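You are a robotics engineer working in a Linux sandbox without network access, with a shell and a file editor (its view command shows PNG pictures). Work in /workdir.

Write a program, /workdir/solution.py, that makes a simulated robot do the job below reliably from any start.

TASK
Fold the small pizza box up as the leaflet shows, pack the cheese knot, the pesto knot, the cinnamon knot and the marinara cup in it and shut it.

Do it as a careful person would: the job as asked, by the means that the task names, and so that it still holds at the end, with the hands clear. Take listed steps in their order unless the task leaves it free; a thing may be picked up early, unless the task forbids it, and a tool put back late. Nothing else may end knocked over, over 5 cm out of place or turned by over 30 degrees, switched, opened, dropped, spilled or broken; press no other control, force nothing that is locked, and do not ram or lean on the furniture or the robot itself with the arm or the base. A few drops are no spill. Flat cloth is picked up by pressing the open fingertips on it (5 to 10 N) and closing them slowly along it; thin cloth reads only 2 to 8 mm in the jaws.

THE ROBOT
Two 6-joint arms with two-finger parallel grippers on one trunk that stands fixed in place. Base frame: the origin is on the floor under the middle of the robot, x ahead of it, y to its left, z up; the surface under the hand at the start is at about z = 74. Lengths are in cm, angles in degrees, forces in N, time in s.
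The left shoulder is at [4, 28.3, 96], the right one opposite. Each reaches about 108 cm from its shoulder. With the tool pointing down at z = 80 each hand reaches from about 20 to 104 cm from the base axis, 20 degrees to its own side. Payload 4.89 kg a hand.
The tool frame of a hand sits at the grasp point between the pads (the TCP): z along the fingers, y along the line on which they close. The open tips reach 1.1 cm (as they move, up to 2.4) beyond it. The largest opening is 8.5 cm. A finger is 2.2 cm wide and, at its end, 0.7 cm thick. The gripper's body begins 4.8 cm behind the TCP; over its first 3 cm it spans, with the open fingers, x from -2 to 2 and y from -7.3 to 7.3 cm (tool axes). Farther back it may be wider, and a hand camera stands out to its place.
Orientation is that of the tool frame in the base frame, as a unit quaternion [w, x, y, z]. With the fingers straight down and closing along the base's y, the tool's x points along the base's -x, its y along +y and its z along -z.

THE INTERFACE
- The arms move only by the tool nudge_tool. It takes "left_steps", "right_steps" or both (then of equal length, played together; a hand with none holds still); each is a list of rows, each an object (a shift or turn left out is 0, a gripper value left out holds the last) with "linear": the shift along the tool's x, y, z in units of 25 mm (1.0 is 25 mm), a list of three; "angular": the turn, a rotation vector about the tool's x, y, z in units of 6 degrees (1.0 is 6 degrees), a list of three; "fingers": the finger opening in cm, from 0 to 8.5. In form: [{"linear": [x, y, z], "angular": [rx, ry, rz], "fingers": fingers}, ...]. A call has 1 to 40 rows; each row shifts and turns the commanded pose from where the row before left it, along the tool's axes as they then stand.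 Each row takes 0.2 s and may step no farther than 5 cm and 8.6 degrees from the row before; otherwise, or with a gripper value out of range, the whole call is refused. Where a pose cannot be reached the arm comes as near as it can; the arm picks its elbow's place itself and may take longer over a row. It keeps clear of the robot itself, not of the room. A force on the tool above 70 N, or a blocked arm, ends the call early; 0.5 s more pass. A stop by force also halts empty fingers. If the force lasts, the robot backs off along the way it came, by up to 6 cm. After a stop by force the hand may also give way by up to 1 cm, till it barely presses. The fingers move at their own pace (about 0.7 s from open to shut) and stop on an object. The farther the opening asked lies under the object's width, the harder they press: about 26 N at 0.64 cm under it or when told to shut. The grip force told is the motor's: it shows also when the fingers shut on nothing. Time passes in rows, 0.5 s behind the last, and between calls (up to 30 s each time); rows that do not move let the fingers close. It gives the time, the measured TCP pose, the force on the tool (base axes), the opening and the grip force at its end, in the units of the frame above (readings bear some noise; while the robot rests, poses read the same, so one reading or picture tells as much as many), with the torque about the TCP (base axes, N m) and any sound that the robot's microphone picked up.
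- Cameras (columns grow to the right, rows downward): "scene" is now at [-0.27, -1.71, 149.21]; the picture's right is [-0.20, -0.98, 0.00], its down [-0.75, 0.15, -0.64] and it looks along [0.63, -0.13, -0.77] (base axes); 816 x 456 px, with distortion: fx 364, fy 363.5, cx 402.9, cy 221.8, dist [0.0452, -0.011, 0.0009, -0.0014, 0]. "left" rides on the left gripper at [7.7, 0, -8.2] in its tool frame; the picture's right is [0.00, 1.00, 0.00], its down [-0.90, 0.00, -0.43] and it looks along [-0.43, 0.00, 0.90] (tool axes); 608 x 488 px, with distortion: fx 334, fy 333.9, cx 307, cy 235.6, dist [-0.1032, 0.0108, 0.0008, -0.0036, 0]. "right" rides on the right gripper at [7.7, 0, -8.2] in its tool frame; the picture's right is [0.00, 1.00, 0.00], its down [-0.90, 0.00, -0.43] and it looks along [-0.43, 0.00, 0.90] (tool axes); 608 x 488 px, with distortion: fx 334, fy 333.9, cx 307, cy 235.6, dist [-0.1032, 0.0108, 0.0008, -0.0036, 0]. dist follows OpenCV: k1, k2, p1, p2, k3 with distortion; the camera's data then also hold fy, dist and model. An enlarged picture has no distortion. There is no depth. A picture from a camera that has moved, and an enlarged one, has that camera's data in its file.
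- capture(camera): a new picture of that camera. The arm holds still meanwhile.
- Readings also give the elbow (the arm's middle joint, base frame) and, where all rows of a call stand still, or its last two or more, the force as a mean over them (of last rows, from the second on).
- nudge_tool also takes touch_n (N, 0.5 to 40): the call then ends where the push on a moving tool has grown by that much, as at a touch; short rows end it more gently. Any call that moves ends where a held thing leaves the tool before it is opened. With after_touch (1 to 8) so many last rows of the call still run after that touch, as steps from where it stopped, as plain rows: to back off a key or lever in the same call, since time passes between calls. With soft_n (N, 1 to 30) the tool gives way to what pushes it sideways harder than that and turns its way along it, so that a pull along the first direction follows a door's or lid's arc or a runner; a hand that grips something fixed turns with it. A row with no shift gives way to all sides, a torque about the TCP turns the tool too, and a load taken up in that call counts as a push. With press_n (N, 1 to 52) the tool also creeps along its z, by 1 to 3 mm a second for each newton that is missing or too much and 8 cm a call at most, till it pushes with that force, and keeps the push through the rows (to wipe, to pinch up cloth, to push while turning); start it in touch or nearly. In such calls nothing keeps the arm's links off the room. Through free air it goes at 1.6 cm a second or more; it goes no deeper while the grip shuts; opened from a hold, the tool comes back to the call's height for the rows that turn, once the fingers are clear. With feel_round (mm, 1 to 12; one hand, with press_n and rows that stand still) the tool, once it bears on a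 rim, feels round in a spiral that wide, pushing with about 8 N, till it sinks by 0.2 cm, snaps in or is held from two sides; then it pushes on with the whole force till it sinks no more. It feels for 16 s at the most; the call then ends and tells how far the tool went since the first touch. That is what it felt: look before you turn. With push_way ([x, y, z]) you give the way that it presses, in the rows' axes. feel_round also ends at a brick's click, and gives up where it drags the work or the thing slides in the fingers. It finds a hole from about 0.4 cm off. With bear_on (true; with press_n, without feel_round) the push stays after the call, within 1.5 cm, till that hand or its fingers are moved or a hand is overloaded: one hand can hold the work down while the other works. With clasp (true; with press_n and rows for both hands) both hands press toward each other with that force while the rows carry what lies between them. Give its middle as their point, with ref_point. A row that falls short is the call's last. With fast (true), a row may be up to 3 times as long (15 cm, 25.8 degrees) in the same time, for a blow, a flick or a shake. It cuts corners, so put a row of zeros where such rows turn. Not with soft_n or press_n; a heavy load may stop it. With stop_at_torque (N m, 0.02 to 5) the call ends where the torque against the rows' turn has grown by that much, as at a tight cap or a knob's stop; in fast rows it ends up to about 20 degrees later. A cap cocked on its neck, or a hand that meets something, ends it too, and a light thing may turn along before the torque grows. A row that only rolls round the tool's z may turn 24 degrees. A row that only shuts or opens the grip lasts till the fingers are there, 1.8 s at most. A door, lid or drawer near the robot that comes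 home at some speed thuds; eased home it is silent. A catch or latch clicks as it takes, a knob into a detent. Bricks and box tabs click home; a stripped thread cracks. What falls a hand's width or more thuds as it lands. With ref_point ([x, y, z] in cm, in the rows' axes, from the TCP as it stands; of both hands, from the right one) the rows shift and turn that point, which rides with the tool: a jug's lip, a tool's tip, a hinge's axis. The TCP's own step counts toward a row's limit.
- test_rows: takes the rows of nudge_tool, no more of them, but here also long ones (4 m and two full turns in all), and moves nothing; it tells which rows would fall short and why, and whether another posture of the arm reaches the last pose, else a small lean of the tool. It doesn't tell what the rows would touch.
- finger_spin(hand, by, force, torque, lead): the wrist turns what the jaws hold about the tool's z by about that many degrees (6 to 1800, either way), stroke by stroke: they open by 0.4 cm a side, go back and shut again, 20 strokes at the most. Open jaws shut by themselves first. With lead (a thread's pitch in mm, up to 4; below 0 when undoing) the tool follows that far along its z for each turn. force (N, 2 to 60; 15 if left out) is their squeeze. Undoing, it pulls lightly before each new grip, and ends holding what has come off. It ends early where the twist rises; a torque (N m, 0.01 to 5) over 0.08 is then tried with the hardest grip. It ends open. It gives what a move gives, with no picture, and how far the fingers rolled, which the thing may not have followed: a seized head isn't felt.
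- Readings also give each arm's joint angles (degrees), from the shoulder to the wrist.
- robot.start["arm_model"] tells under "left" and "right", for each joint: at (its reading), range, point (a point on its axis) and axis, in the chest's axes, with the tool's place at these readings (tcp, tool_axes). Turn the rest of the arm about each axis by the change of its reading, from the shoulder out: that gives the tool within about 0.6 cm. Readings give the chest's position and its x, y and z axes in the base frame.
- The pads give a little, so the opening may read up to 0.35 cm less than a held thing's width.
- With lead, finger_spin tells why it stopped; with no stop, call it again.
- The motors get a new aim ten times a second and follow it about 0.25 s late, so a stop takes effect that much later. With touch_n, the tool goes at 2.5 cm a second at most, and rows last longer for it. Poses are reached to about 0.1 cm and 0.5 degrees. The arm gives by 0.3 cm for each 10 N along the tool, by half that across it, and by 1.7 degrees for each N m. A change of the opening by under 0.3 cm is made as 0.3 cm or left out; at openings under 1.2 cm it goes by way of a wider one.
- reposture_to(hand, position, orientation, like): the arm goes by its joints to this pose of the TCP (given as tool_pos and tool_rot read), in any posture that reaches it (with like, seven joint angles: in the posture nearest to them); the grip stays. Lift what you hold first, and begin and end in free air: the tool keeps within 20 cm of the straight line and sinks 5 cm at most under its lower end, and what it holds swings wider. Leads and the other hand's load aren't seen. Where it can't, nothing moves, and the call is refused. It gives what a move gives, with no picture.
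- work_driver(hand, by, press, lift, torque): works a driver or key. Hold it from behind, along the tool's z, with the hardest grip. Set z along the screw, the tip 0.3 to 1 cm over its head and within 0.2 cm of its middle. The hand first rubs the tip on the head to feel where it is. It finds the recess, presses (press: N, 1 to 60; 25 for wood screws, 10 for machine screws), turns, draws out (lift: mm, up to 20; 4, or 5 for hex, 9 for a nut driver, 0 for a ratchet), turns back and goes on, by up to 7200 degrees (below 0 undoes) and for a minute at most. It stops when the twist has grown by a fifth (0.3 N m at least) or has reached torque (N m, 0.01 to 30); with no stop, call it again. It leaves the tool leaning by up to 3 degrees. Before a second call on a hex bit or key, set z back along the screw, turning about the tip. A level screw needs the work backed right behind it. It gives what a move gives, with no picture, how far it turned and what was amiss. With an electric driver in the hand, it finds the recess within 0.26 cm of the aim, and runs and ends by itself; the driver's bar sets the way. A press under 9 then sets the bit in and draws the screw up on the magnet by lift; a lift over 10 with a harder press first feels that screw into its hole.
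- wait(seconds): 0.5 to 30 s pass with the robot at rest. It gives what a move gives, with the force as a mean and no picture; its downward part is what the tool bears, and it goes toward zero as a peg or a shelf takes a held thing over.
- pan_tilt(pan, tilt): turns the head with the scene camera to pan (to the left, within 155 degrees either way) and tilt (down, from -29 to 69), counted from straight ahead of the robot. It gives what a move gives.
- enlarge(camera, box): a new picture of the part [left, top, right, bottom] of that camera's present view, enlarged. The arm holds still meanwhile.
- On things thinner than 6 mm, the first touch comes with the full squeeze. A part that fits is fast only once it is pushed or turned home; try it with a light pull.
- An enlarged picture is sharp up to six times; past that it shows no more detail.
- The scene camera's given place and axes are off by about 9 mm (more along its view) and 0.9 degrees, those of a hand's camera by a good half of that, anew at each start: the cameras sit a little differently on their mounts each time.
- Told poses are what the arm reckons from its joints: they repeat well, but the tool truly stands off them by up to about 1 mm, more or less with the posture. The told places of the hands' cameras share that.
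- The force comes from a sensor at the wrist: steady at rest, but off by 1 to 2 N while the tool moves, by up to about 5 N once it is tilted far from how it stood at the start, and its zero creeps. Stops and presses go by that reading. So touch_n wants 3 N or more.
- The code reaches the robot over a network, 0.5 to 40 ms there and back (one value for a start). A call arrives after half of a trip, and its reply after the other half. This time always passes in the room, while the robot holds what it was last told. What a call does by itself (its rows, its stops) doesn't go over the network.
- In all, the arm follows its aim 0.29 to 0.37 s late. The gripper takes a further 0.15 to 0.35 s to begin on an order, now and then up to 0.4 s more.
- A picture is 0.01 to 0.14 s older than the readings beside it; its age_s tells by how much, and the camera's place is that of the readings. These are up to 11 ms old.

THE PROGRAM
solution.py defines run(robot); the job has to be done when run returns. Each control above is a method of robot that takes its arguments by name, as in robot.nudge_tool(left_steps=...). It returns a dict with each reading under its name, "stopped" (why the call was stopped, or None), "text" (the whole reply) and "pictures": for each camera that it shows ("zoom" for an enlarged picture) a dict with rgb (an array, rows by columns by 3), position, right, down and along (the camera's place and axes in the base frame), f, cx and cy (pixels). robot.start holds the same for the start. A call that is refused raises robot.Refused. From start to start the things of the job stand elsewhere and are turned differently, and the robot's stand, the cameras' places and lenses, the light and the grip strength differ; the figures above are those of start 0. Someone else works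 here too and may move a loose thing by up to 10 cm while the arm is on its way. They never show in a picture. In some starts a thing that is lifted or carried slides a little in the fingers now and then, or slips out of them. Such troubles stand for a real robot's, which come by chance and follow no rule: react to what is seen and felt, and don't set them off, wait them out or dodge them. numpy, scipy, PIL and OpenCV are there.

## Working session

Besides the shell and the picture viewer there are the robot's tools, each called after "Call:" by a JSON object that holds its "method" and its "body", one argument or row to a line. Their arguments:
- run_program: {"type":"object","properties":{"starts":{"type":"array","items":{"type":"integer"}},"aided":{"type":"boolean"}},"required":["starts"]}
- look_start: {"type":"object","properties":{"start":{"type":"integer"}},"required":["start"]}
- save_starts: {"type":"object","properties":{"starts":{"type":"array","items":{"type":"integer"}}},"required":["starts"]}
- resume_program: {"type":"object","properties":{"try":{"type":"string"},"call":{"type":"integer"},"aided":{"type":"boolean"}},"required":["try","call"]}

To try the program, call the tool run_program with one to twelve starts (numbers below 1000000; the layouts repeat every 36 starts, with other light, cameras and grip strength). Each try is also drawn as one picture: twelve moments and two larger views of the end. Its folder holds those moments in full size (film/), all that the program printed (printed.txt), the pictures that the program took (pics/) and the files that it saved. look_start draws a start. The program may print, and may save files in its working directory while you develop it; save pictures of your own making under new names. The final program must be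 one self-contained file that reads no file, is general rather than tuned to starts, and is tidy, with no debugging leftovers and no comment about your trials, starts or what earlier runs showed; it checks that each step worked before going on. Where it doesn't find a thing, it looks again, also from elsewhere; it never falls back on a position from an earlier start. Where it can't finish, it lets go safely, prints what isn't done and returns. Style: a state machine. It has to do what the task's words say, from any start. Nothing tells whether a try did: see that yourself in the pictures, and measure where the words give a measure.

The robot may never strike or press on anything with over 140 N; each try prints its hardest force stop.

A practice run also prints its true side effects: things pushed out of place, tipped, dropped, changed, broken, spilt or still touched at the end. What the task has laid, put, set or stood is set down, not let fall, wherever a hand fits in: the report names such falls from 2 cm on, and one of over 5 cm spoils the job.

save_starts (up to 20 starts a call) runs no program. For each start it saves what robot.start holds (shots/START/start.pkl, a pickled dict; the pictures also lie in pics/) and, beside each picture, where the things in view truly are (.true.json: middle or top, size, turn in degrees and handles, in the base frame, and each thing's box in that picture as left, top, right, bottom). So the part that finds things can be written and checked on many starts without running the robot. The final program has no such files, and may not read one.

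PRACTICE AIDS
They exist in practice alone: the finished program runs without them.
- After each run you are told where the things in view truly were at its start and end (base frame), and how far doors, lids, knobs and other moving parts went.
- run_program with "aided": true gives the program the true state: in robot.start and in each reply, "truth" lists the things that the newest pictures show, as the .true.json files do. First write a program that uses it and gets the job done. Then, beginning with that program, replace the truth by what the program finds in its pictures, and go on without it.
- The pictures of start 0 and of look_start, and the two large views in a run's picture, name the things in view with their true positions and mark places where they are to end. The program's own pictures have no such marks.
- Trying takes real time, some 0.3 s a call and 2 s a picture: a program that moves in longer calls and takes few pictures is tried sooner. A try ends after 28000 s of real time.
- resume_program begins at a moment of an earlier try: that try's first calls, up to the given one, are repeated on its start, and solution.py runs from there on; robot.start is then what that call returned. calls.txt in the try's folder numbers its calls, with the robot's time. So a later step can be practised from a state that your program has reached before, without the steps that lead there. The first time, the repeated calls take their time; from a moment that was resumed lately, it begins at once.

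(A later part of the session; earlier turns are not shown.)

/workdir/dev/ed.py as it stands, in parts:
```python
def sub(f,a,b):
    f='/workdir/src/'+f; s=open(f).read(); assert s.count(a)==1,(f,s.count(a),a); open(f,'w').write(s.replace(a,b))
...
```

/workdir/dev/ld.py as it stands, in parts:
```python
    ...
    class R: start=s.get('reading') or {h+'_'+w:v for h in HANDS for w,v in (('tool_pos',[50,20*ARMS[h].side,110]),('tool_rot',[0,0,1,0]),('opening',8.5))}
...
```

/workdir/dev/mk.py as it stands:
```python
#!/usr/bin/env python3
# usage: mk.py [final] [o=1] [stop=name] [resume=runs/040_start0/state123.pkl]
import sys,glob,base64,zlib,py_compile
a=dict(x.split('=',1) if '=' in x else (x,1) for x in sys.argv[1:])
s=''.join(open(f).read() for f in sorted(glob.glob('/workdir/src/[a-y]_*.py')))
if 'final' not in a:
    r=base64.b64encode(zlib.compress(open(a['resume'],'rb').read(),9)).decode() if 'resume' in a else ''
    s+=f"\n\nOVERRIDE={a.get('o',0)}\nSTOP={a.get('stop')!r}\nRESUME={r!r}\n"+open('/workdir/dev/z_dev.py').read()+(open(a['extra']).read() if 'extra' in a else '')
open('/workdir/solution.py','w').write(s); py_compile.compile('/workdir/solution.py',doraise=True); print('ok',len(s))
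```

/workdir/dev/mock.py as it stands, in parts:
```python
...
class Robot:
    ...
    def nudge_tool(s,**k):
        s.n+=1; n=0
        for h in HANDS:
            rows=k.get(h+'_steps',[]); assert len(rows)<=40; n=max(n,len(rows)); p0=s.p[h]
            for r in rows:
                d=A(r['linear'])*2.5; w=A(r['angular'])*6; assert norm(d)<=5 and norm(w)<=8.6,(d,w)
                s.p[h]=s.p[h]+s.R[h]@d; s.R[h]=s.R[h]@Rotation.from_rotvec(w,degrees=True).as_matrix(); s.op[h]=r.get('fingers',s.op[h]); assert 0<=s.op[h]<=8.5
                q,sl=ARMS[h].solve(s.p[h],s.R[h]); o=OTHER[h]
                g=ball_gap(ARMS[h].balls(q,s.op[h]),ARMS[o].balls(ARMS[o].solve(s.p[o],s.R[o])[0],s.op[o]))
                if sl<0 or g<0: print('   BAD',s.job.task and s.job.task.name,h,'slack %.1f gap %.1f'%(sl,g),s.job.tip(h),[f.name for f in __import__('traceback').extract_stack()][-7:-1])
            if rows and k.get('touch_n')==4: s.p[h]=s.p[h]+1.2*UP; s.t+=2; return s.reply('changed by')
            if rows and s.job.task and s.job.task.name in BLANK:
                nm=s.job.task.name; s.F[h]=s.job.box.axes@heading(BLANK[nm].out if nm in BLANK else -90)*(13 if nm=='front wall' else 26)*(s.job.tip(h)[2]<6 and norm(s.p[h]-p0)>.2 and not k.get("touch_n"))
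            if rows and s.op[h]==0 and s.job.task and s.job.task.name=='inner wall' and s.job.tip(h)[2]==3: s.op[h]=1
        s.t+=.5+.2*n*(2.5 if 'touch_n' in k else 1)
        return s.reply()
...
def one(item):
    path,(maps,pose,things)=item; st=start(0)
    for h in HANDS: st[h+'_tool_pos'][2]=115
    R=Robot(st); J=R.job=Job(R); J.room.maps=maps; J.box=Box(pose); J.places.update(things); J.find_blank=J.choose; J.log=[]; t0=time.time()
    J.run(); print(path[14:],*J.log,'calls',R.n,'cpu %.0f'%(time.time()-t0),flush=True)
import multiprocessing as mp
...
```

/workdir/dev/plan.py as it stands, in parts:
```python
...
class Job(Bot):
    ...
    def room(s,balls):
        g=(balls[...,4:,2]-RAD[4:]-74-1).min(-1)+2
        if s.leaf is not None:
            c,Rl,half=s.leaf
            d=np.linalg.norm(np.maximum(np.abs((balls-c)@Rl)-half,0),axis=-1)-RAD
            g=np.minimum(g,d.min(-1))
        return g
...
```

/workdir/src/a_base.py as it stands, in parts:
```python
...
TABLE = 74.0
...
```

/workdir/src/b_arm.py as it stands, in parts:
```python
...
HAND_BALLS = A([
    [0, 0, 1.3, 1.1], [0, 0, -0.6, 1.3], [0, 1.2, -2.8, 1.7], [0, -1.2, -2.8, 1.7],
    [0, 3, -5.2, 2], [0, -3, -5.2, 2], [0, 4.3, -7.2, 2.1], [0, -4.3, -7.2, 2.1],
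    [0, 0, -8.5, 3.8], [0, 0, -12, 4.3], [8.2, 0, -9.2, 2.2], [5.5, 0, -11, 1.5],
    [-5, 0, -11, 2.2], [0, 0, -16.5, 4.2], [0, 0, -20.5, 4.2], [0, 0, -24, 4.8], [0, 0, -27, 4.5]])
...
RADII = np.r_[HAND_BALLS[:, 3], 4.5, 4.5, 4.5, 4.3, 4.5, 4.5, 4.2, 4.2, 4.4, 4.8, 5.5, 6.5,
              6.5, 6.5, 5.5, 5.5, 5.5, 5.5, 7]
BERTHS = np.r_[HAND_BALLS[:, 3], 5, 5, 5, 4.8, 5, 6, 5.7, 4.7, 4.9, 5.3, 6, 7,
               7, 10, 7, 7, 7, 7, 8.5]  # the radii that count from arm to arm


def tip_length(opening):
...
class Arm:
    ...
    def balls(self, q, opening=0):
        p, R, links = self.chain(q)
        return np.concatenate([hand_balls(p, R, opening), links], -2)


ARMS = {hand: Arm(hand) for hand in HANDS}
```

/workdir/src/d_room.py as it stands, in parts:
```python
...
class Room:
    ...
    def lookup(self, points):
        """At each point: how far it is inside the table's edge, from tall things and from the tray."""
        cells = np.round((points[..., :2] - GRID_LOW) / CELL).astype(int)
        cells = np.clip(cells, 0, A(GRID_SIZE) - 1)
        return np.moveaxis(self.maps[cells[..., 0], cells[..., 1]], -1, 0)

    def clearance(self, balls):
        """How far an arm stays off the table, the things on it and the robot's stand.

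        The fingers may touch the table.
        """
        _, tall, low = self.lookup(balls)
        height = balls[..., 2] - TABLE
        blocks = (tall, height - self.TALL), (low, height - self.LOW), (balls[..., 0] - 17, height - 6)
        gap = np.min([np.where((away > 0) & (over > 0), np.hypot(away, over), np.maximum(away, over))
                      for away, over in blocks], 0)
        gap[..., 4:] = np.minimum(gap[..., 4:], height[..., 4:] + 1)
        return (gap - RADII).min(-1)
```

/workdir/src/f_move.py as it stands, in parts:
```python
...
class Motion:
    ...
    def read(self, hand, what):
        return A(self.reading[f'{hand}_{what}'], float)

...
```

```bash
cd /workdir && python3 dev/mk.py final && cmp solution.py dev/final_v3.py; cat dev/ed.py; cat dev/ld.py; ls runs | tail -30; (OMP_NUM_THREADS=1 python3 dev/mock.py 065 051 066 > /tmp/mock_before.txt 2>&1; cat /tmp/mock_before.txt)
```

```text
ok 99783
def sub(f,a,b):
    f='/workdir/src/'+f; s=open(f).read(); assert s.count(a)==1,(f,s.count(a),a); open(f,'w').write(s.replace(a,b))
def between(f,a,b,new):
    f='/workdir/src/'+f; s=open(f).read(); i=s.index(a); j=s.index(b,i+1) if b else len(s); open(f,'w').write(s[:i]+new+s[j:])
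import glob,pickle,json,time,sys,os
from PIL import Image
for f in sorted(glob.glob('/workdir/src/[a-y]_*.py')): exec(compile(open(f).read(),f,'exec'))
np.set_printoptions(precision=2,suppress=True,linewidth=200)
def truth(s):
    T={}
    for c in ['scene','left','right']:
        for t in json.load(open(f'/workdir/shots/{s}/pics/000_{c}.true.json'))['things']: T[t['name']]=t
    return T
def start(s): return pickle.load(open(f'/workdir/shots/{s}/start.pkl','rb'))
def tpose(T): b=T['small pizza box']; return A([*b['centre'][:2],b['yaw']])
def overlay(rgb,view,box,k=2):
    im=cv2.resize(rgb,None,fx=k,fy=k,interpolation=cv2.INTER_CUBIC); e=Edges(box,view)
    for p,r in zip(e.pixels,e.rim): cv2.circle(im,(int(round((p[0]+.5)*k-.5)),int(round((p[1]+.5)*k-.5))),1,(255,0,0) if r else (0,0,255),-1)
    return im
def sheet(tiles,n,name='m'):
    tiles=list(tiles); tiles+=[tiles[0]*0]*(-len(tiles)%n)
    Image.fromarray(np.vstack([np.hstack(tiles[i:i+n]) for i in range(0,len(tiles),n)])).save(f'/workdir/pics/{name}.png')
def looks(run):
    d=(glob.glob(f"/workdir/runs/{run}") or glob.glob(f"/workdir/runs/{run}*"))[0]; D=pickle.load(open(d+'/looks.pkl','rb'))
    P=[p for p in sorted(glob.glob(d+'/pics/*_left.png')+glob.glob(d+'/pics/*_right.png'),key=lambda p:int(os.path.basename(p).split('_')[0])) if not os.path.basename(p).startswith('000')][-len(D):]
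    assert len(P)==len(D),(len(P),len(D))
    for e,p in zip(D,P):
        assert p.endswith(e['hand']+'.png'); e['file']=p; e['run']=os.path.basename(d)
    return D
def picture(e):
    j=json.load(open(e['file'][:-3]+'json')); j=j.get('camera',j) if isinstance(j.get('camera'),dict) else j
    j['rgb']=A(Image.open(e['file']).convert('RGB')); return j
def view(e,cam=None):
    if cam is None: cam=Camera(); vars(cam).update(e['camera'])
    p=picture(e); v=View(p,cam,zip(e['other'],RADII+0.5)); v.rgb=p['rgb']; return v
def label(im,t):
    im=np.ascontiguousarray(im); cv2.putText(im,t,(4,16),cv2.FONT_HERSHEY_SIMPLEX,0.55,(0,0,0),3); cv2.putText(im,t,(4,16),cv2.FONT_HERSHEY_SIMPLEX,0.55,(255,255,0),1); return im
def job_at(run,k):
    """A Job in the state saved at call k, with the arms where calls.txt / log say"""
    s=pickle.load(open(f'/workdir/runs/{run}/state{k}.pkl','rb'))
    class R: start=s.get('reading') or {h+'_'+w:v for h in HANDS for w,v in (('tool_pos',[50,20*ARMS[h].side,110]),('tool_rot',[0,0,1,0]),('opening',8.5))}
    job=Job(R); job.room.maps=s['maps'].astype(np.float32)/4; job.box=Box(*s['box']); job.places.update(s['places']); job.done,job.locked=s['done'],s['locked']
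    return job
def room_picture(job,k=2):
    m=job.room.maps; im=np.zeros(GRID_SIZE+(3,),np.uint8); im[m[...,0]>0]=150; im[m[...,1]<=0]=(200,60,60); im[m[...,2]<=0]=(60,60,200); im[footprint(job.box)]=(200,170,100)
    im=cv2.resize(im,None,fx=k,fy=k,interpolation=cv2.INTER_NEAREST)
    for h,c in zip(HANDS,((0,255,0),(255,255,0))):
        for b,r in zip(job.shape(h),RADII): cv2.circle(im,[int(v) for v in ((b[:2]-GRID_LOW)/CELL*k)[::-1]],int(r/CELL*k),c,1)
    return np.ascontiguousarray(im[::-1,::-1])
067_start410
067_start411
068_start412
068_start413
068_start414
068_start415
068_start416
068_start417
068_start418
068_start419
068_start420
068_start421
068_start422
068_start423
069_start416
070_start416
071_start416
072_start415
072_start424
072_start425
072_start426
072_start427
072_start428
072_start429
072_start430
072_start431
072_start432
072_start433
072_start434
073_start434
065_start255 SLIDE@0 ls@19 SLIDE@70 rs@101 rfe@151 rbe@182 SLIDE@213 lfe@241 lbe@277 fw@314 SLIDE@366 iw@391 rw@452 f@504 SLIDE@550 lw@568 SLIDE@617 l@643 r@671 ck@710 pk@744 ck@773 mc@802 s@828 calls 353 cpu 13
   BAD flap left slack -0.1 gap 0.8 [-4.   37.75  0.12] ['mapstar', 'one', 'run', 'fold_panel', 'go', 'go_together']
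   BAD flap left slack -0.1 gap 0.8 [-4.   37.75  0.12] ['mapstar', 'one', 'run', 'fold_panel', 'go', 'go_together']
   BAD flap left slack -0.1 gap 0.8 [-4.   37.75  0.12] ['mapstar', 'one', 'run', 'fold_panel', 'go', 'go_together']
   BAD flap left slack -0.1 gap 0.8 [-4.   37.75  0.12] ['mapstar', 'one', 'run', 'fold_panel', 'go', 'go_together']
   BAD flap left slack -0.1 gap 0.8 [-4.   37.75  0.12] ['mapstar', 'one', 'run', 'fold_panel', 'go', 'go_together']
   BAD flap left slack -0.1 gap 0.8 [-4.   37.75  0.12] ['mapstar', 'one', 'run', 'fold_panel', 'go', 'go_together']
   BAD flap left slack -0.1 gap 0.8 [-4.   37.75  0.12] ['mapstar', 'one', 'run', 'fold_panel', 'go', 'go_together']
   BAD flap left slack -0.1 gap 0.8 [-4.   37.75  0.12] ['mapstar', 'one', 'run', 'fold_panel', 'go', 'go_together']
   BAD flap left slack -0.1 gap 0.8 [-4.   37.75  0.12] ['mapstar', 'one', 'run', 'fold_panel', 'go', 'go_together']
   BAD flap left slack -0.1 gap 0.8 [-4.   37.75  0.12] ['mapstar', 'one', 'run', 'fold_panel', 'go', 'go_together']
   BAD flap left slack -0.1 gap 0.8 [-4.   37.75  0.12] ['mapstar', 'one', 'run', 'fold_panel', 'go', 'go_together']
   BAD flap left slack -0.1 gap 0.8 [-4.   37.75  0.12] ['mapstar', 'one', 'run', 'fold_panel', 'go', 'go_together']
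   BAD flap left slack -0.1 gap 0.8 [-4.   37.75  0.12] ['mapstar', 'one', 'run', 'fold_panel', 'go', 'go_together']
   BAD flap left slack -0.1 gap 0.8 [-4.   37.75  0.12] ['mapstar', 'one', 'run', 'fold_panel', 'go', 'go_together']
   BAD flap left slack -0.1 gap 0.8 [-4.   37.75  0.12] ['mapstar', 'one', 'run', 'fold_panel', 'go', 'go_together']
   BAD flap left slack -0.1 gap 0.8 [-4.   32.62  2.76] ['mapstar', 'one', 'run', 'fold_panel', 'go', 'go_together']
   BAD flap left slack -0.1 gap 0.8 [-4.   32.62  2.76] ['mapstar', 'one', 'run', 'fold_panel', 'go', 'go_together']
   BAD flap left slack -0.1 gap 0.8 [-4.   32.62  2.76] ['mapstar', 'one', 'run', 'fold_panel', 'go', 'go_together']
   BAD flap left slack -0.1 gap 0.8 [-4.   32.62  2.76] ['mapstar', 'one', 'run', 'fold_panel', 'go', 'go_together']
   BAD flap left slack -0.1 gap 0.8 [-4.   32.62  2.76] ['mapstar', 'one', 'run', 'fold_panel', 'go', 'go_together']
   BAD flap left slack -0.1 gap 0.8 [-4.   32.62  2.76] ['mapstar', 'one', 'run', 'fold_panel', 'go', 'go_together']
   BAD flap left slack -0.1 gap 0.8 [-4.   32.62  2.76] ['mapstar', 'one', 'run', 'fold_panel', 'go', 'go_together']
065_start254 SLIDE@0 ls@18 SLIDE@65 rs@95 rfe@141 lfe@175 rbe@212 m0.5 SLIDE@245 lbe@280 fw@321 SLIDE@368 iw@399 rw@463 f@509 SLIDE@556 lw@572 SLIDE@620 l@643 r@670 ck@705 pk@739 ck@768 mc@799 s@824 calls 357 cpu 20
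065_start256 rs@0 SLIDE@48 ls@64 rbe@109 lbe@146 rfe@185 SLIDE@222 lfe@250 fw@288 iw@338 f@404 rw@448 SLIDE@495 lw@525 l@570 r@597 ck@634 pk@664 ck@696 mc@729 s@759 calls 336 cpu 11
065_start257 rs@0 SLIDE@51 ls@67 rfe@111 lfe@148 rbe@185 lbe@223 fw@260 iw@305 f@372 lw@419 SLIDE@471 rw@488 l@537 r@563 ck@599 pk@629 ck@655 mc@681 s@705 calls 323 cpu 9
065_start259 ls@0 rs@45 CRAMP rbe@90 rfe@129 lbe@171 SLIDE@213 lfe@242 fw@277 iw@327 rw@388 f@431 SLIDE@480 lw@503 l@547 r@575 ck@614 pk@643 ck@670 mc@695 SLIDE@720 s@736 calls 328 cpu 9
065_start262 ls@0 m0.5 SLIDE@48 rs@74 rfe@123 rbe@160 lbe@198 SLIDE@228 lfe@253 fw@287 SLIDE@333 iw@362 rw@423 f@469 SLIDE@513 lw@545 l@590 r@618 ck@653 pk@684 ck@708 mc@742 s@767 calls 336 cpu 11
065_start261 ls@0 SLIDE@47 rs@66 CRAMP SLIDE@115 lfe@145 rbe@178 lbe@212 rfe@247 SLIDE@277 fw@309 SLIDE@355 iw@387 rw@455 SLIDE@503 f@521 SLIDE@573 lw@589 SLIDE@643 l@677 r@708 ck@743 pk@776 ck@806 mc@830 s@859 calls 361 cpu 17
065_start281 ls@0 SLIDE@50 rs@69 rbe@116 lbe@157 lfe@193 rfe@227 fw@263 iw@315 lw@381 f@427 SLIDE@477 rw@505 l@552 SLIDE@587 r@606 ck@648 pk@684 ck@716 mc@749 s@782 calls 343 cpu 13
   BAD front wall left slack -0.1 gap 1.9 [  0.   -22.05   0.2 ] ['mapstar', 'one', 'run', 'crease_front', 'go', 'go_together']
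065_start269 ls@0 SLIDE@48 rs@68 SLIDE@114 rfe@131 rbe@169 lbe@200 lfe@234 SLIDE@270 fw@288 SLIDE@331 iw@362 rw@428 f@479 SLIDE@526 lw@549 SLIDE@596 l@623 r@652 ck@687 pk@717 ck@744 mc@769 s@794 calls 349 cpu 18
065_start282 SLIDE@0 ls@18 SLIDE@70 rs@103 rfe@154 rbe@195 SLIDE@233 lfe@247 lbe@280 SLIDE@313 fw@342 SLIDE@389 iw@418 rw@479 f@530 m0.4 SLIDE@577 lw@605 SLIDE@651 l@664 r@694 ck@729 pk@758 ck@782 mc@807 s@832 calls 357 cpu 12
065_start283 ls@0 SLIDE@48 rs@80 lfe@130 rfe@169 m0.6 SLIDE@207 rbe@241 lbe@278 fw@317 SLIDE@363 iw@392 rw@453 f@499 SLIDE@547 lw@563 SLIDE@617 l@642 r@670 ck@709 pk@740 ck@767 mc@792 s@819 calls 347 cpu 12
065_start290 SLIDE@0 ls@18 rs@68 m0.5 lbe@116 m0.6 SLIDE@155 rfe@183 lfe@219 rbe@251 fw@288 iw@343 f@410 rw@461 SLIDE@508 lw@526 SLIDE@584 l@608 r@636 ck@671 pk@706 ck@733 mc@760 s@789 calls 339 cpu 12
051_start101 ls@0 SLIDE@52 rs@71 rbe@118 lbe@155 rfe@190 lfe@224 fw@263 iw@316 lw@386 f@435 SLIDE@485 rw@508 l@554 r@588 SLIDE@626 ck@650 pk@683 ck@712 mc@741 s@771 calls 338 cpu 16
051_start102 SLIDE@0 ls@18 SLIDE@70 rs@103 rfe@155 rbe@190 SLIDE@224 lfe@240 lbe@272 SLIDE@305 fw@334 SLIDE@381 iw@410 rw@471 f@522 m0.6 SLIDE@569 lw@597 SLIDE@643 l@658 r@687 ck@722 pk@751 ck@775 mc@800 s@825 calls 357 cpu 14
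051_start103 ls@0 SLIDE@47 rs@79 lfe@129 rfe@168 m0.6 SLIDE@207 rbe@239 lbe@276 fw@315 SLIDE@362 iw@394 rw@457 f@502 SLIDE@547 lw@563 SLIDE@617 l@642 r@670 ck@709 pk@740 ck@768 mc@792 s@819 calls 347 cpu 13
051_start74 SLIDE@0 ls@17 rs@67 m0.5 SLIDE@117 lfe@135 rbe@170 lbe@206 rfe@236 SLIDE@271 fw@299 iw@350 f@415 rw@464 SLIDE@507 lw@523 SLIDE@571 l@594 r@622 ck@662 pk@694 ck@722 mc@750 s@774 calls 345 cpu 17
051_start75 SLIDE@0 ls@19 SLIDE@70 rs@101 rfe@151 rbe@182 SLIDE@213 lfe@241 lbe@276 fw@311 SLIDE@358 iw@384 rw@444 f@496 SLIDE@542 lw@561 SLIDE@610 l@635 r@663 ck@702 pk@736 ck@766 mc@796 s@824 calls 352 cpu 12
051_start77 rs@0 SLIDE@51 ls@67 rfe@111 lfe@148 rbe@186 lbe@220 fw@258 iw@303 f@369 lw@416 SLIDE@467 rw@483 l@533 r@559 ck@595 pk@623 ck@650 mc@678 s@706 calls 323 cpu 8
051_start76 rs@0 SLIDE@48 ls@64 rfe@109 lbe@147 rbe@186 SLIDE@221 lfe@249 fw@289 iw@340 f@406 rw@451 SLIDE@497 lw@527 l@572 r@599 ck@635 pk@664 ck@696 mc@726 s@758 calls 335 cpu 11
051_start79 ls@0 rs@46 CRAMP rbe@90 rfe@130 lbe@169 SLIDE@211 lfe@240 fw@272 iw@322 f@384 rw@434 SLIDE@481 lw@506 l@550 r@577 ck@617 pk@645 ck@672 mc@697 SLIDE@721 s@738 calls 329 cpu 8
051_start81 ls@0 SLIDE@47 rs@66 CRAMP rbe@112 SLIDE@144 lbe@173 lfe@207 rfe@238 SLIDE@276 fw@303 SLIDE@349 iw@375 rw@437 SLIDE@483 f@500 SLIDE@553 lw@570 SLIDE@624 l@659 r@687 ck@722 pk@754 ck@788 mc@814 s@841 calls 360 cpu 15
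051_start82 ls@0 m0.5 SLIDE@48 rs@65 rfe@112 rbe@145 lfe@182 SLIDE@219 lbe@239 fw@273 SLIDE@322 iw@347 rw@413 f@460 SLIDE@507 lw@532 l@577 r@604 ck@642 pk@670 ck@698 mc@722 s@749 calls 336 cpu 11
051_start95 ls@0 SLIDE@46 rs@72 rfe@122 lfe@158 rbe@196 lbe@230 fw@263 iw@315 rw@380 f@423 SLIDE@467 lw@496 l@540 r@566 ck@601 pk@633 ck@660 mc@694 s@720 calls 327 cpu 8
066_start326 SLIDE@0 ls@18 rs@67 m0.4 lbe@115 m0.6 SLIDE@154 rfe@182 lfe@217 rbe@250 fw@286 iw@341 f@407 rw@455 SLIDE@502 lw@521 SLIDE@574 l@597 r@625 ck@659 pk@692 ck@718 mc@745 s@770 calls 340 cpu 12
   BAD front wall left slack -0.1 gap 2.2 [ -0.   -22.05   0.2 ] ['mapstar', 'one', 'run', 'crease_front', 'go', 'go_together']
051_start89 ls@0 SLIDE@48 rs@67 CRAMP rbe@114 rfe@150 lbe@187 SLIDE@221 lfe@236 SLIDE@269 fw@285 SLIDE@327 iw@354 rw@418 SLIDE@463 f@479 lw@526 CRAMP SLIDE@574 l@601 r@630 ck@665 pk@694 ck@719 mc@744 s@770 calls 349 cpu 37
066_start327 SLIDE@0 ls@19 SLIDE@70 rs@100 rfe@150 lfe@192 rbe@228 SLIDE@265 lbe@293 fw@331 SLIDE@375 iw@403 rw@467 SLIDE@514 lw@534 f@584 m0.4 SLIDE@633 l@658 r@685 ck@720 pk@754 ck@781 mc@809 s@834 calls 356 cpu 15
066_start331 ls@0 rs@45 CRAMP rbe@89 rfe@129 lbe@168 SLIDE@210 lfe@238 fw@277 iw@325 f@386 rw@436 SLIDE@483 lw@508 l@552 r@579 ck@619 pk@649 ck@678 mc@703 SLIDE@728 s@744 calls 329 cpu 9
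066_start333 ls@0 SLIDE@47 rs@66 CRAMP rbe@112 SLIDE@144 rfe@179 lbe@213 lfe@247 SLIDE@278 fw@307 SLIDE@354 iw@385 rw@453 SLIDE@501 f@518 SLIDE@570 lw@586 SLIDE@641 l@675 r@703 ck@739 pk@770 ck@800 mc@824 s@853 calls 362 cpu 17
   BAD flap left slack -0.2 gap 1.2 [-4.   37.75  0.12] ['mapstar', 'one', 'run', 'fold_panel', 'go', 'go_together']
   BAD flap left slack -0.2 gap 1.2 [-4.   37.75  0.12] ['mapstar', 'one', 'run', 'fold_panel', 'go', 'go_together']
   BAD flap left slack -0.2 gap 1.2 [-4.   37.75  0.12] ['mapstar', 'one', 'run', 'fold_panel', 'go', 'go_together']
   BAD flap left slack -0.2 gap 1.2 [-4.   37.75  0.12] ['mapstar', 'one', 'run', 'fold_panel', 'go', 'go_together']
   BAD flap left slack -0.2 gap 1.2 [-4.   37.75  0.12] ['mapstar', 'one', 'run', 'fold_panel', 'go', 'go_together']
   BAD flap left slack -0.2 gap 1.2 [-4.   37.75  0.12] ['mapstar', 'one', 'run', 'fold_panel', 'go', 'go_together']
   BAD flap left slack -0.2 gap 1.2 [-4.   37.75  0.12] ['mapstar', 'one', 'run', 'fold_panel', 'go', 'go_together']
   BAD flap left slack -0.2 gap 1.2 [-4.   37.75  0.12] ['mapstar', 'one', 'run', 'fold_panel', 'go', 'go_together']
   BAD flap left slack -0.2 gap 1.2 [-4.   37.75  0.12] ['mapstar', 'one', 'run', 'fold_panel', 'go', 'go_together']
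   BAD flap left slack -0.2 gap 1.2 [-4.   37.75  0.12] ['mapstar', 'one', 'run', 'fold_panel', 'go', 'go_together']
   BAD flap left slack -0.2 gap 1.2 [-4.   37.75  0.12] ['mapstar', 'one', 'run', 'fold_panel', 'go', 'go_together']
   BAD flap left slack -0.2 gap 1.2 [-4.   37.75  0.12] ['mapstar', 'one', 'run', 'fold_panel', 'go', 'go_together']
   BAD flap left slack -0.2 gap 1.2 [-4.   37.75  0.12] ['mapstar', 'one', 'run', 'fold_panel', 'go', 'go_together']
   BAD flap left slack -0.2 gap 1.2 [-4.   37.75  0.12] ['mapstar', 'one', 'run', 'fold_panel', 'go', 'go_together']
   BAD flap left slack -0.2 gap 1.2 [-4.   37.75  0.12] ['mapstar', 'one', 'run', 'fold_panel', 'go', 'go_together']
   BAD flap left slack -0.2 gap 1.2 [-4.   32.62  2.76] ['mapstar', 'one', 'run', 'fold_panel', 'go', 'go_together']
   BAD flap left slack -0.2 gap 1.2 [-4.   32.62  2.76] ['mapstar', 'one', 'run', 'fold_panel', 'go', 'go_together']
   BAD flap left slack -0.2 gap 1.2 [-4.   32.62  2.76] ['mapstar', 'one', 'run', 'fold_panel', 'go', 'go_together']
   BAD flap left slack -0.2 gap 1.2 [-4.   32.62  2.76] ['mapstar', 'one', 'run', 'fold_panel', 'go', 'go_together']
   BAD flap left slack -0.2 gap 1.2 [-4.   32.62  2.76] ['mapstar', 'one', 'run', 'fold_panel', 'go', 'go_together']
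   BAD flap left slack -0.2 gap 1.2 [-4.   32.62  2.76] ['mapstar', 'one', 'run', 'fold_panel', 'go', 'go_together']
   BAD flap left slack -0.2 gap 1.2 [-4.   32.62  2.76] ['mapstar', 'one', 'run', 'fold_panel', 'go', 'go_together']
066_start334 ls@0 m0.5 SLIDE@48 rs@75 rbe@128 lbe@170 SLIDE@203 lfe@234 rfe@273 fw@312 SLIDE@362 iw@391 rw@456 f@501 SLIDE@547 lw@576 l@622 r@650 ck@686 pk@712 ck@739 mc@764 SLIDE@789 s@801 calls 344 cpu 12
066_start339 ls@0 SLIDE@47 rs@73 lfe@117 rbe@151 lbe@183 SLIDE@225 rfe@253 fw@290 iw@337 SLIDE@405 lw@432 f@481 rw@528 SLIDE@576 l@607 r@634 ck@675 pk@706 ck@735 mc@760 s@786 calls 345 cpu 12
066_start345 rs@0 SLIDE@46 ls@61 lfe@105 rfe@142 rbe@179 SLIDE@217 lbe@244 fw@278 iw@331 lw@396 f@443 m0.5 SLIDE@493 rw@527 l@578 r@608 ck@649 pk@680 ck@714 mc@737 s@767 calls 336 cpu 10
   BAD front wall left slack -0.3 gap 2.1 [  0.   -22.05   0.2 ] ['mapstar', 'one', 'run', 'crease_front', 'go', 'go_together']
066_start341 ls@0 SLIDE@48 rs@65 CRAMP rbe@112 rfe@148 lbe@184 SLIDE@224 lfe@239 SLIDE@276 fw@292 SLIDE@334 iw@365 rw@432 SLIDE@475 f@490 lw@534 CRAMP SLIDE@580 l@607 r@636 ck@671 pk@699 ck@724 mc@749 s@780 calls 349 cpu 29
066_start354 SLIDE@0 ls@18 SLIDE@69 rs@103 rfe@153 rbe@193 SLIDE@232 lfe@247 lbe@280 SLIDE@315 fw@343 SLIDE@390 iw@419 rw@480 f@532 m0.5 SLIDE@579 lw@607 SLIDE@654 l@667 r@696 ck@731 pk@761 ck@787 mc@813 s@838 calls 357 cpu 12
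066_start358 ls@0 rs@46 m0.5 rfe@92 lfe@131 rbe@170 SLIDE@207 lbe@237 fw@274 iw@329 rw@395 f@440 SLIDE@485 lw@515 l@559 r@586 ck@622 pk@652 ck@686 mc@717 s@751 calls 332 cpu 8
066_start355 ls@0 SLIDE@48 rs@78 lfe@127 SLIDE@166 rfe@182 rbe@224 lbe@257 SLIDE@294 fw@320 SLIDE@365 iw@393 f@454 rw@505 SLIDE@553 lw@572 SLIDE@625 l@650 r@679 ck@713 pk@745 ck@774 mc@803 s@830 calls 351 cpu 17
066_start362 SLIDE@0 ls@17 rs@67 m0.4 SLIDE@117 lfe@135 lbe@170 rbe@204 rfe@240 SLIDE@276 fw@303 iw@350 f@415 rw@465 SLIDE@508 lw@524 SLIDE@578 l@602 r@630 ck@664 pk@698 ck@725 mc@752 s@776 calls 345 cpu 16
```

```bash
cd /workdir && cp -r src src_v3 && python3 - <<'E'
exec(open('dev/ed.py').read())
sub('b_arm.py',"""               7, 10, 7, 7, 7, 7, 8.5]  # the radii that count from arm to arm
""","""               7, 10, 7, 7, 7, 7, 8.5]  # the radii that count from arm to arm
BULGES = 2.5 * (np.arange(len(RADII)) >= len(HAND_BALLS))  # how far a joint's housing may hang lower
""")
sub('d_room.py',"""        height = balls[..., 2] - TABLE
        blocks""","""        height = balls[..., 2] - TABLE - BULGES
        blocks""")
E
sed -i "s/if sl<0 or g<0: print/if sl<-0.4 or g<0: print/" dev/mock.py
python3 - <<'E'
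s=open('/workdir/dev/mock.py').read()
s=s.replace("                if sl<-0.4","                b=ARMS[h].balls(q,s.op[h])[17:]; hh=b[:,2]-TABLE; s.low=min(getattr(s,'low',99),hh.min()); lo=s.job.room.lookup(b)[2]; s.lowt=min(getattr(s,'lowt',99),np.where(lo<2,hh,99).min())\n                if sl<-0.4")
s=s.replace("'calls',R.n,","'low %.1f tray %.1f'%(R.low,R.lowt),'calls',R.n,")
open('/workdir/dev/mock.py','w').write(s)
E
OMP_NUM_THREADS=1 python3 dev/mock.py 065 051 066 > /tmp/mock_after.txt 2>&1; cat /tmp/mock_after.txt | sed -E 's/ [a-z]{1,3}@[0-9]+//g; s/@[0-9]+//g'
```

```text
065_start255 SLIDE SLIDE SLIDE SLIDE SLIDE SLIDE SLIDE low 11.9 tray 12.2 calls 363 cpu 15
065_start254 SLIDE SLIDE SLIDE SLIDE SLIDE low 11.5 tray 13.3 calls 347 cpu 16
065_start257 SLIDE SLIDE low 12.6 tray 23.7 calls 323 cpu 8
065_start256 SLIDE SLIDE SLIDE low 16.2 tray 23.1 calls 336 cpu 10
065_start259 CRAMP SLIDE SLIDE SLIDE low 11.3 tray 13.2 calls 328 cpu 8
065_start261 SLIDE CRAMP SLIDE SLIDE SLIDE SLIDE SLIDE SLIDE low 11.8 tray 11.8 calls 360 cpu 16
065_start262 m0.5 SLIDE SLIDE SLIDE SLIDE low 12.6 tray 12.6 calls 336 cpu 10
065_start281 SLIDE SLIDE SLIDE low 11.0 tray 21.1 calls 345 cpu 13
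065_start269 SLIDE SLIDE SLIDE SLIDE SLIDE SLIDE low 10.9 tray 10.9 calls 348 cpu 18
065_start282 SLIDE SLIDE SLIDE SLIDE SLIDE m0.4 SLIDE SLIDE low 11.2 tray 13.1 calls 357 cpu 12
065_start283 SLIDE CRAMP m0.5 SLIDE SLIDE SLIDE SLIDE SLIDE low 11.5 tray 13.4 calls 350 cpu 14
065_start290 SLIDE SLIDE SLIDE SLIDE SLIDE low 10.9 tray 12.9 calls 345 cpu 14
051_start101 SLIDE SLIDE SLIDE low 11.0 tray 20.2 calls 342 cpu 14
051_start102 SLIDE SLIDE SLIDE SLIDE SLIDE m0.6 SLIDE SLIDE low 11.2 tray 13.1 calls 358 cpu 12
051_start103 SLIDE CRAMP SLIDE SLIDE SLIDE SLIDE SLIDE low 11.5 tray 13.4 calls 350 cpu 15
051_start74 SLIDE SLIDE m0.7 SLIDE SLIDE SLIDE low 10.9 tray 12.9 calls 348 cpu 15
051_start75 SLIDE SLIDE SLIDE SLIDE SLIDE SLIDE SLIDE low 11.9 tray 12.3 calls 363 cpu 15
051_start76 SLIDE SLIDE SLIDE low 16.3 tray 21.0 calls 336 cpu 10
051_start77 SLIDE SLIDE low 12.6 tray 23.7 calls 323 cpu 8
051_start79 CRAMP SLIDE SLIDE SLIDE low 11.3 tray 13.2 calls 329 cpu 8
051_start82 m0.5 SLIDE SLIDE SLIDE SLIDE low 11.1 tray 11.1 calls 336 cpu 11
051_start81 SLIDE CRAMP SLIDE SLIDE SLIDE SLIDE SLIDE SLIDE low 11.3 tray 11.3 calls 359 cpu 15
051_start95 SLIDE SLIDE low 16.2 tray 23.7 calls 327 cpu 8
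066_start326 SLIDE SLIDE SLIDE SLIDE SLIDE low 11.5 tray 13.3 calls 348 cpu 15
051_start89 SLIDE CRAMP SLIDE SLIDE SLIDE SLIDE CRAMP SLIDE low 12.1 tray 12.1 calls 349 cpu 32
066_start327 SLIDE SLIDE SLIDE SLIDE SLIDE SLIDE low 11.9 tray 12.3 calls 358 cpu 12
066_start331 CRAMP SLIDE SLIDE SLIDE low 11.3 tray 13.2 calls 329 cpu 8
066_start334 m0.5 SLIDE SLIDE SLIDE SLIDE SLIDE low 11.2 tray 11.3 calls 344 cpu 11
066_start333 SLIDE CRAMP SLIDE SLIDE SLIDE SLIDE SLIDE SLIDE low 11.3 tray 11.4 calls 361 cpu 15
066_start339 SLIDE SLIDE SLIDE SLIDE low 11.1 tray 18.1 calls 349 cpu 12
066_start345 SLIDE SLIDE m0.5 SLIDE low 12.5 tray 14.2 calls 336 cpu 9
066_start341 SLIDE CRAMP SLIDE SLIDE SLIDE SLIDE CRAMP SLIDE low 12.3 tray 12.3 calls 349 cpu 28
066_start354 SLIDE SLIDE SLIDE SLIDE SLIDE m0.5 SLIDE SLIDE low 11.2 tray 13.1 calls 356 cpu 12
066_start358 m0.5 SLIDE SLIDE low 11.3 tray 24.2 calls 333 cpu 10
066_start355 SLIDE CRAMP SLIDE SLIDE SLIDE SLIDE SLIDE low 11.5 tray 13.4 calls 350 cpu 15
066_start362 SLIDE SLIDE m0.7 SLIDE SLIDE SLIDE low 10.9 tray 12.9 calls 349 cpu 14
```

```bash
cd /workdir && python3 dev/mk.py final && cp solution.py dev/final_v4.py && awk 'length>110' solution.py | wc -l
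```

```text
ok 99894
0
```

Call:
{"method": "run_program", "body": {
  "starts": [434,435,436,437,439,441,442,449,461,462,463,470]
}}

```text
start 434: the program ran to its end; ended at 1175 s after 483 calls; force stops 0; side effects: none; picture: runs/074_start434/film.png
truly, at the start (base frame, cm): small pizza box middle [48.3, -68.1, 74.1], turned -137.0 degrees; cheese knot middle [53.9, -9.1, 75.7], turned -138.0 degrees; small pizza box inside top [48.4, -68.2, 74.3], turned -137.0 degrees; pesto knot middle [47.7, -14.8, 75.7], turned -88.0 degrees; cinnamon knot middle [59.5, -15.4, 75.7], turned -38.0 degrees; marinara cup middle [53.3, -21.0, 75.7], turned -138.0 degrees; small pizza box left front ear middle [48.5, -51.2, 74.1], turned to -0.0 degrees (shut 90.0, open 0.0); small pizza box front wall middle [40.0, -59.2, 74.1], turned to -0.0 degrees (shut 90.0, open 0.0); small pizza box wall top middle [38.0, -57.0, 74.1], turned to -0.0 degrees (shut 90.0, open 0.0); small pizza box inner wall middle [36.1, -55.0, 74.1], turned to -0.0 degrees (shut 90.0, open 0.0); order tray middle [53.6, -15.1, 74.6], turned -138.0 degrees; small pizza box left side middle [56.9, -60.2, 74.1], turned to 0.0 degrees (shut 90.0, open 0.0); small pizza box right front ear middle [31.4, -67.1, 74.1], turned to -0.0 degrees (shut 90.0, open 0.0); small pizza box right side middle [39.7, -76.1, 74.1], turned to 0.0 degrees (shut 90.0, open 0.0); small pizza box left back ear middle [65.2, -69.1, 74.1], turned to 0.0 degrees (shut 90.0, open 0.0); small pizza box back wall middle [56.6, -77.1, 74.1], turned to -0.0 degrees (shut 90.0, open 0.0)
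truly, at the end (base frame, cm): small pizza box middle [45.6, -49.3, 74.1], turned -161.0 degrees; cheese knot middle [43.5, -54.0, 75.6], turned -134.0 degrees; small pizza box inside top [45.6, -49.5, 74.3], turned -161.0 degrees; pesto knot middle [49.9, -51.7, 75.6], turned -90.0 degrees; cinnamon knot middle [41.5, -47.5, 75.6], turned -40.0 degrees; marinara cup middle [47.8, -45.2, 75.6], turned -141.0 degrees; small pizza box wall top middle [42.5, -40.5, 79.3], turned to 89.6 degrees (shut 90.0, open 0.0); small pizza box front wall middle [42.4, -40.2, 76.7], turned to 89.4 degrees (shut 90.0, open 0.0); small pizza box inner wall middle [42.6, -40.9, 76.7], turned to 89.6 degrees (shut 90.0, open 0.0); small pizza box lid flap middle [42.7, -41.3, 76.5], turned to 86.3 degrees (shut 90.0, open 0.0); small pizza box lid middle [45.8, -49.9, 78.9], turned to 93.6 degrees (shut 90.0, open 0.0); small pizza box left lid wing middle [53.8, -46.8, 76.9], turned to 91.5 degrees (shut 90.0, open 0.0); small pizza box left side middle [54.2, -46.3, 76.7], turned to 90.7 degrees (shut 90.0, open 0.0); small pizza box left back ear middle [54.5, -55.9, 76.7], turned to 94.1 degrees (shut 90.0, open 0.0); small pizza box back wall middle [48.8, -58.5, 76.7], turned to 88.5 degrees (shut 90.0, open 0.0); small pizza box right lid wing middle [37.5, -52.5, 76.9], turned to 91.7 degrees (shut 90.0, open 0.0)
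truly, parts that move: small pizza box left front ear turns from 90 (shut) to 0 (open) degrees: -0 at the start, -68.3 to 169.2 on the way, 89.6 at the end; small pizza box front wall turns from 90 (shut) to 0 (open) degrees: -0 at the start, -0.7 to 90 on the way, 89.4 at the end; small pizza box wall top turns from 90 (shut) to 0 (open) degrees: -0 at the start, -0 to 97.7 on the way, 89.6 at the end; small pizza box inner wall turns from 90 (shut) to 0 (open) degrees: -0 at the start, -0 to 108.5 on the way, 89.6 at the end; small pizza box left side turns from 90 (shut) to 0 (open) degrees: 0 at the start, 0 to 157.8 on the way, 90.7 at the end; small pizza box right front ear turns from 90 (shut) to 0 (open) degrees: -0 at the start, -71.6 to 162.1 on the way, 89.6 at the end; small pizza box right side turns from 90 (shut) to 0 (open) degrees: 0 at the start, 0 to 158.8 on the way, 90.8 at the end; small pizza box left back ear turns from 90 (shut) to 0 (open) degrees: 0 at the start, -68.3 to 166.4 on the way, 94.1 at the end

start 435: the program ran to its end; ended at 1152 s after 464 calls; force stops 0; side effects: none; picture: runs/074_start435/film.png
truly, at the start (base frame, cm): small pizza box middle [47.9, -57.4, 74.1], turned 162.0 degrees; cheese knot middle [35.3, -8.4, 75.7], turned -98.0 degrees; small pizza box inside top [47.8, -57.5, 74.3], turned 162.0 degrees; pesto knot middle [34.1, -16.7, 75.7], turned -48.0 degrees; cinnamon knot middle [43.7, -9.6, 75.7], turned 2.0 degrees; marinara cup middle [42.5, -17.9, 75.7], turned -98.0 degrees; small pizza box right side middle [36.8, -53.6, 74.1], turned to 0.0 degrees (shut 90.0, open 0.0); small pizza box right front ear middle [40.7, -42.0, 74.1], turned to -0.0 degrees (shut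 90.0, open 0.0); small pizza box front wall middle [51.8, -45.7, 74.1], turned to -0.0 degrees (shut 90.0, open 0.0); order tray middle [38.9, -13.2, 74.6], turned -98.0 degrees; small pizza box wall top middle [52.7, -43.0, 74.1], turned to -0.0 degrees (shut 90.0, open 0.0); small pizza box inner wall middle [53.6, -40.3, 74.1], turned to -0.0 degrees (shut 90.0, open 0.0); small pizza box right back ear middle [33.0, -65.2, 74.1], turned to 0.0 degrees (shut 90.0, open 0.0); small pizza box back wall middle [44.0, -69.0, 74.1], turned to -0.0 degrees (shut 90.0, open 0.0); small pizza box left side middle [59.0, -61.1, 74.1], turned to 0.0 degrees (shut 90.0, open 0.0); small pizza box left front ear middle [62.9, -49.4, 74.1], turned to -0.0 degrees (shut 90.0, open 0.0)
truly, at the end (base frame, cm): small pizza box middle [56.6, -33.3, 74.1], turned 143.0 degrees; cheese knot middle [51.6, -34.3, 75.6], turned -105.0 degrees; small pizza box inside top [56.5, -33.5, 74.3], turned 143.0 degrees; pesto knot middle [57.2, -38.2, 75.6], turned -54.0 degrees; cinnamon knot middle [55.8, -28.6, 75.6], turned -5.0 degrees; marinara cup middle [61.1, -32.8, 75.6], turned -96.0 degrees; small pizza box wall top middle [62.2, -25.8, 79.2], turned to 92.9 degrees (shut 90.0, open 0.0); small pizza box front wall middle [62.4, -25.6, 76.7], turned to 89.5 degrees (shut 90.0, open 0.0); small pizza box inner wall middle [61.9, -26.1, 76.7], turned to 86.3 degrees (shut 90.0, open 0.0); small pizza box lid middle [56.2, -33.8, 78.9], turned to 93.8 degrees (shut 90.0, open 0.0); small pizza box lid flap middle [61.7, -26.5, 76.5], turned to 86.1 degrees (shut 90.0, open 0.0); small pizza box right lid wing middle [49.4, -28.5, 76.9], turned to 92.6 degrees (shut 90.0, open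 0.0); small pizza box right side middle [49.2, -27.8, 76.7], turned to 90.4 degrees (shut 90.0, open 0.0); small pizza box right back ear middle [46.0, -36.9, 76.7], turned to 93.0 degrees (shut 90.0, open 0.0); small pizza box back wall middle [50.7, -41.1, 76.7], turned to 88.3 degrees (shut 90.0, open 0.0); box leaflet middle [78.0, -39.7, 87.3], turned -106.0 degrees
truly, parts that move: small pizza box right side turns from 90 (shut) to 0 (open) degrees: 0 at the start, 0 to 159 on the way, 90.4 at the end; small pizza box right front ear turns from 90 (shut) to 0 (open) degrees: -0 at the start, -72.1 to 165.1 on the way, 89.6 at the end; small pizza box front wall turns from 90 (shut) to 0 (open) degrees: -0 at the start, -0 to 90.5 on the way, 89.5 at the end; small pizza box wall top turns from 90 (shut) to 0 (open) degrees: -0 at the start, -0 to 97.5 on the way, 92.9 at the end; small pizza box inner wall turns from 90 (shut) to 0 (open) degrees: -0 at the start, -0 to 111.1 on the way, 86.3 at the end; small pizza box right back ear turns from 90 (shut) to 0 (open) degrees: 0 at the start, -72.1 to 164.4 on the way, 93 at the end; small pizza box back wall turns from 90 (shut) to 0 (open) degrees: -0 at the start, -0.2 to 90.6 on the way, 88.3 at the end; small pizza box left side turns from 90 (shut) to 0 (open) degrees: 0 at the start, 0 to 159.3 on the way, 91.3 at the end

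start 436: the program ran to its end; ended at 1157 s after 479 calls; force stops 1, the hardest at 70 N; side effects: none; picture: runs/074_start436/film.png
truly, at the start (base frame, cm): small pizza box middle [79.4, -19.2, 74.1], turned 178.0 degrees; cheese knot middle [72.0, 12.1, 75.7], turned 6.0 degrees; small pizza box inside top [79.4, -19.4, 74.3], turned 178.0 degrees; pesto knot middle [80.4, 12.9, 75.7], turned 56.0 degrees; cinnamon knot middle [71.2, 20.5, 75.7], turned 106.0 degrees; marinara cup middle [79.6, 21.3, 75.7], turned 6.0 degrees; small pizza box right back ear middle [67.3, -31.0, 74.1], turned to 0.0 degrees (shut 90.0, open 0.0); small pizza box right side middle [67.7, -18.8, 74.1], turned to 0.0 degrees (shut 90.0, open 0.0); order tray middle [75.8, 16.7, 74.6], turned 6.0 degrees; small pizza box right lid wing middle [67.9, -43.1, 74.1], turned to 0.0 degrees (shut 90.0, open 0.0); small pizza box right front ear middle [68.1, -6.6, 74.1], turned to -0.0 degrees (shut 90.0, open 0.0); small pizza box back wall middle [79.0, -31.4, 74.1], turned to -0.0 degrees (shut 90.0, open 0.0); small pizza box lid middle [78.6, -43.1, 74.1], turned to 0.0 degrees (shut 90.0, open 0.0); small pizza box front wall middle [79.8, -7.0, 74.1], turned to -0.0 degrees (shut 90.0, open 0.0); small pizza box inner wall middle [79.9, -1.3, 74.1], turned to -0.0 degrees (shut 90.0, open 0.0); small pizza box wall top middle [79.8, -4.1, 74.1], turned to -0.0 degrees (shut 90.0, open 0.0)
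truly, at the end (base frame, cm): small pizza box middle [74.0, -8.6, 74.1], turned 155.0 degrees; cheese knot middle [69.5, -10.3, 75.6], turned -2.0 degrees; small pizza box inside top [74.0, -8.7, 74.3], turned 155.0 degrees; pesto knot middle [75.5, -13.3, 75.6], turned 47.0 degrees; cinnamon knot middle [72.3, -4.2, 75.6], turned 97.0 degrees; marinara cup middle [78.3, -7.2, 75.6], turned -4.0 degrees; small pizza box wall top middle [78.1, -0.1, 79.2], turned to 92.8 degrees (shut 90.0, open 0.0); small pizza box front wall middle [78.2, 0.2, 76.7], turned to 89.5 degrees (shut 90.0, open 0.0); small pizza box lid flap middle [77.7, -0.9, 77.2], turned to 87.5 degrees (shut 90.0, open 0.0); small pizza box inner wall middle [77.9, -0.5, 76.7], turned to 86.3 degrees (shut 90.0, open 0.0); small pizza box lid middle [73.7, -9.2, 79.3], turned to 92.2 degrees (shut 90.0, open 0.0); order tray middle [75.8, 16.7, 74.6], turned 6.0 degrees; small pizza box right lid wing middle [66.1, -5.2, 77.3], turned to 91.0 degrees (shut 90.0, open 0.0); small pizza box right side middle [65.8, -4.6, 76.7], turned to 90.1 degrees (shut 90.0, open 0.0); small pizza box right back ear middle [64.4, -14.2, 76.7], turned to 91.5 degrees (shut 90.0, open 0.0); small pizza box back wall middle [69.8, -17.4, 76.7], turned to 87.7 degrees (shut 90.0, open 0.0)
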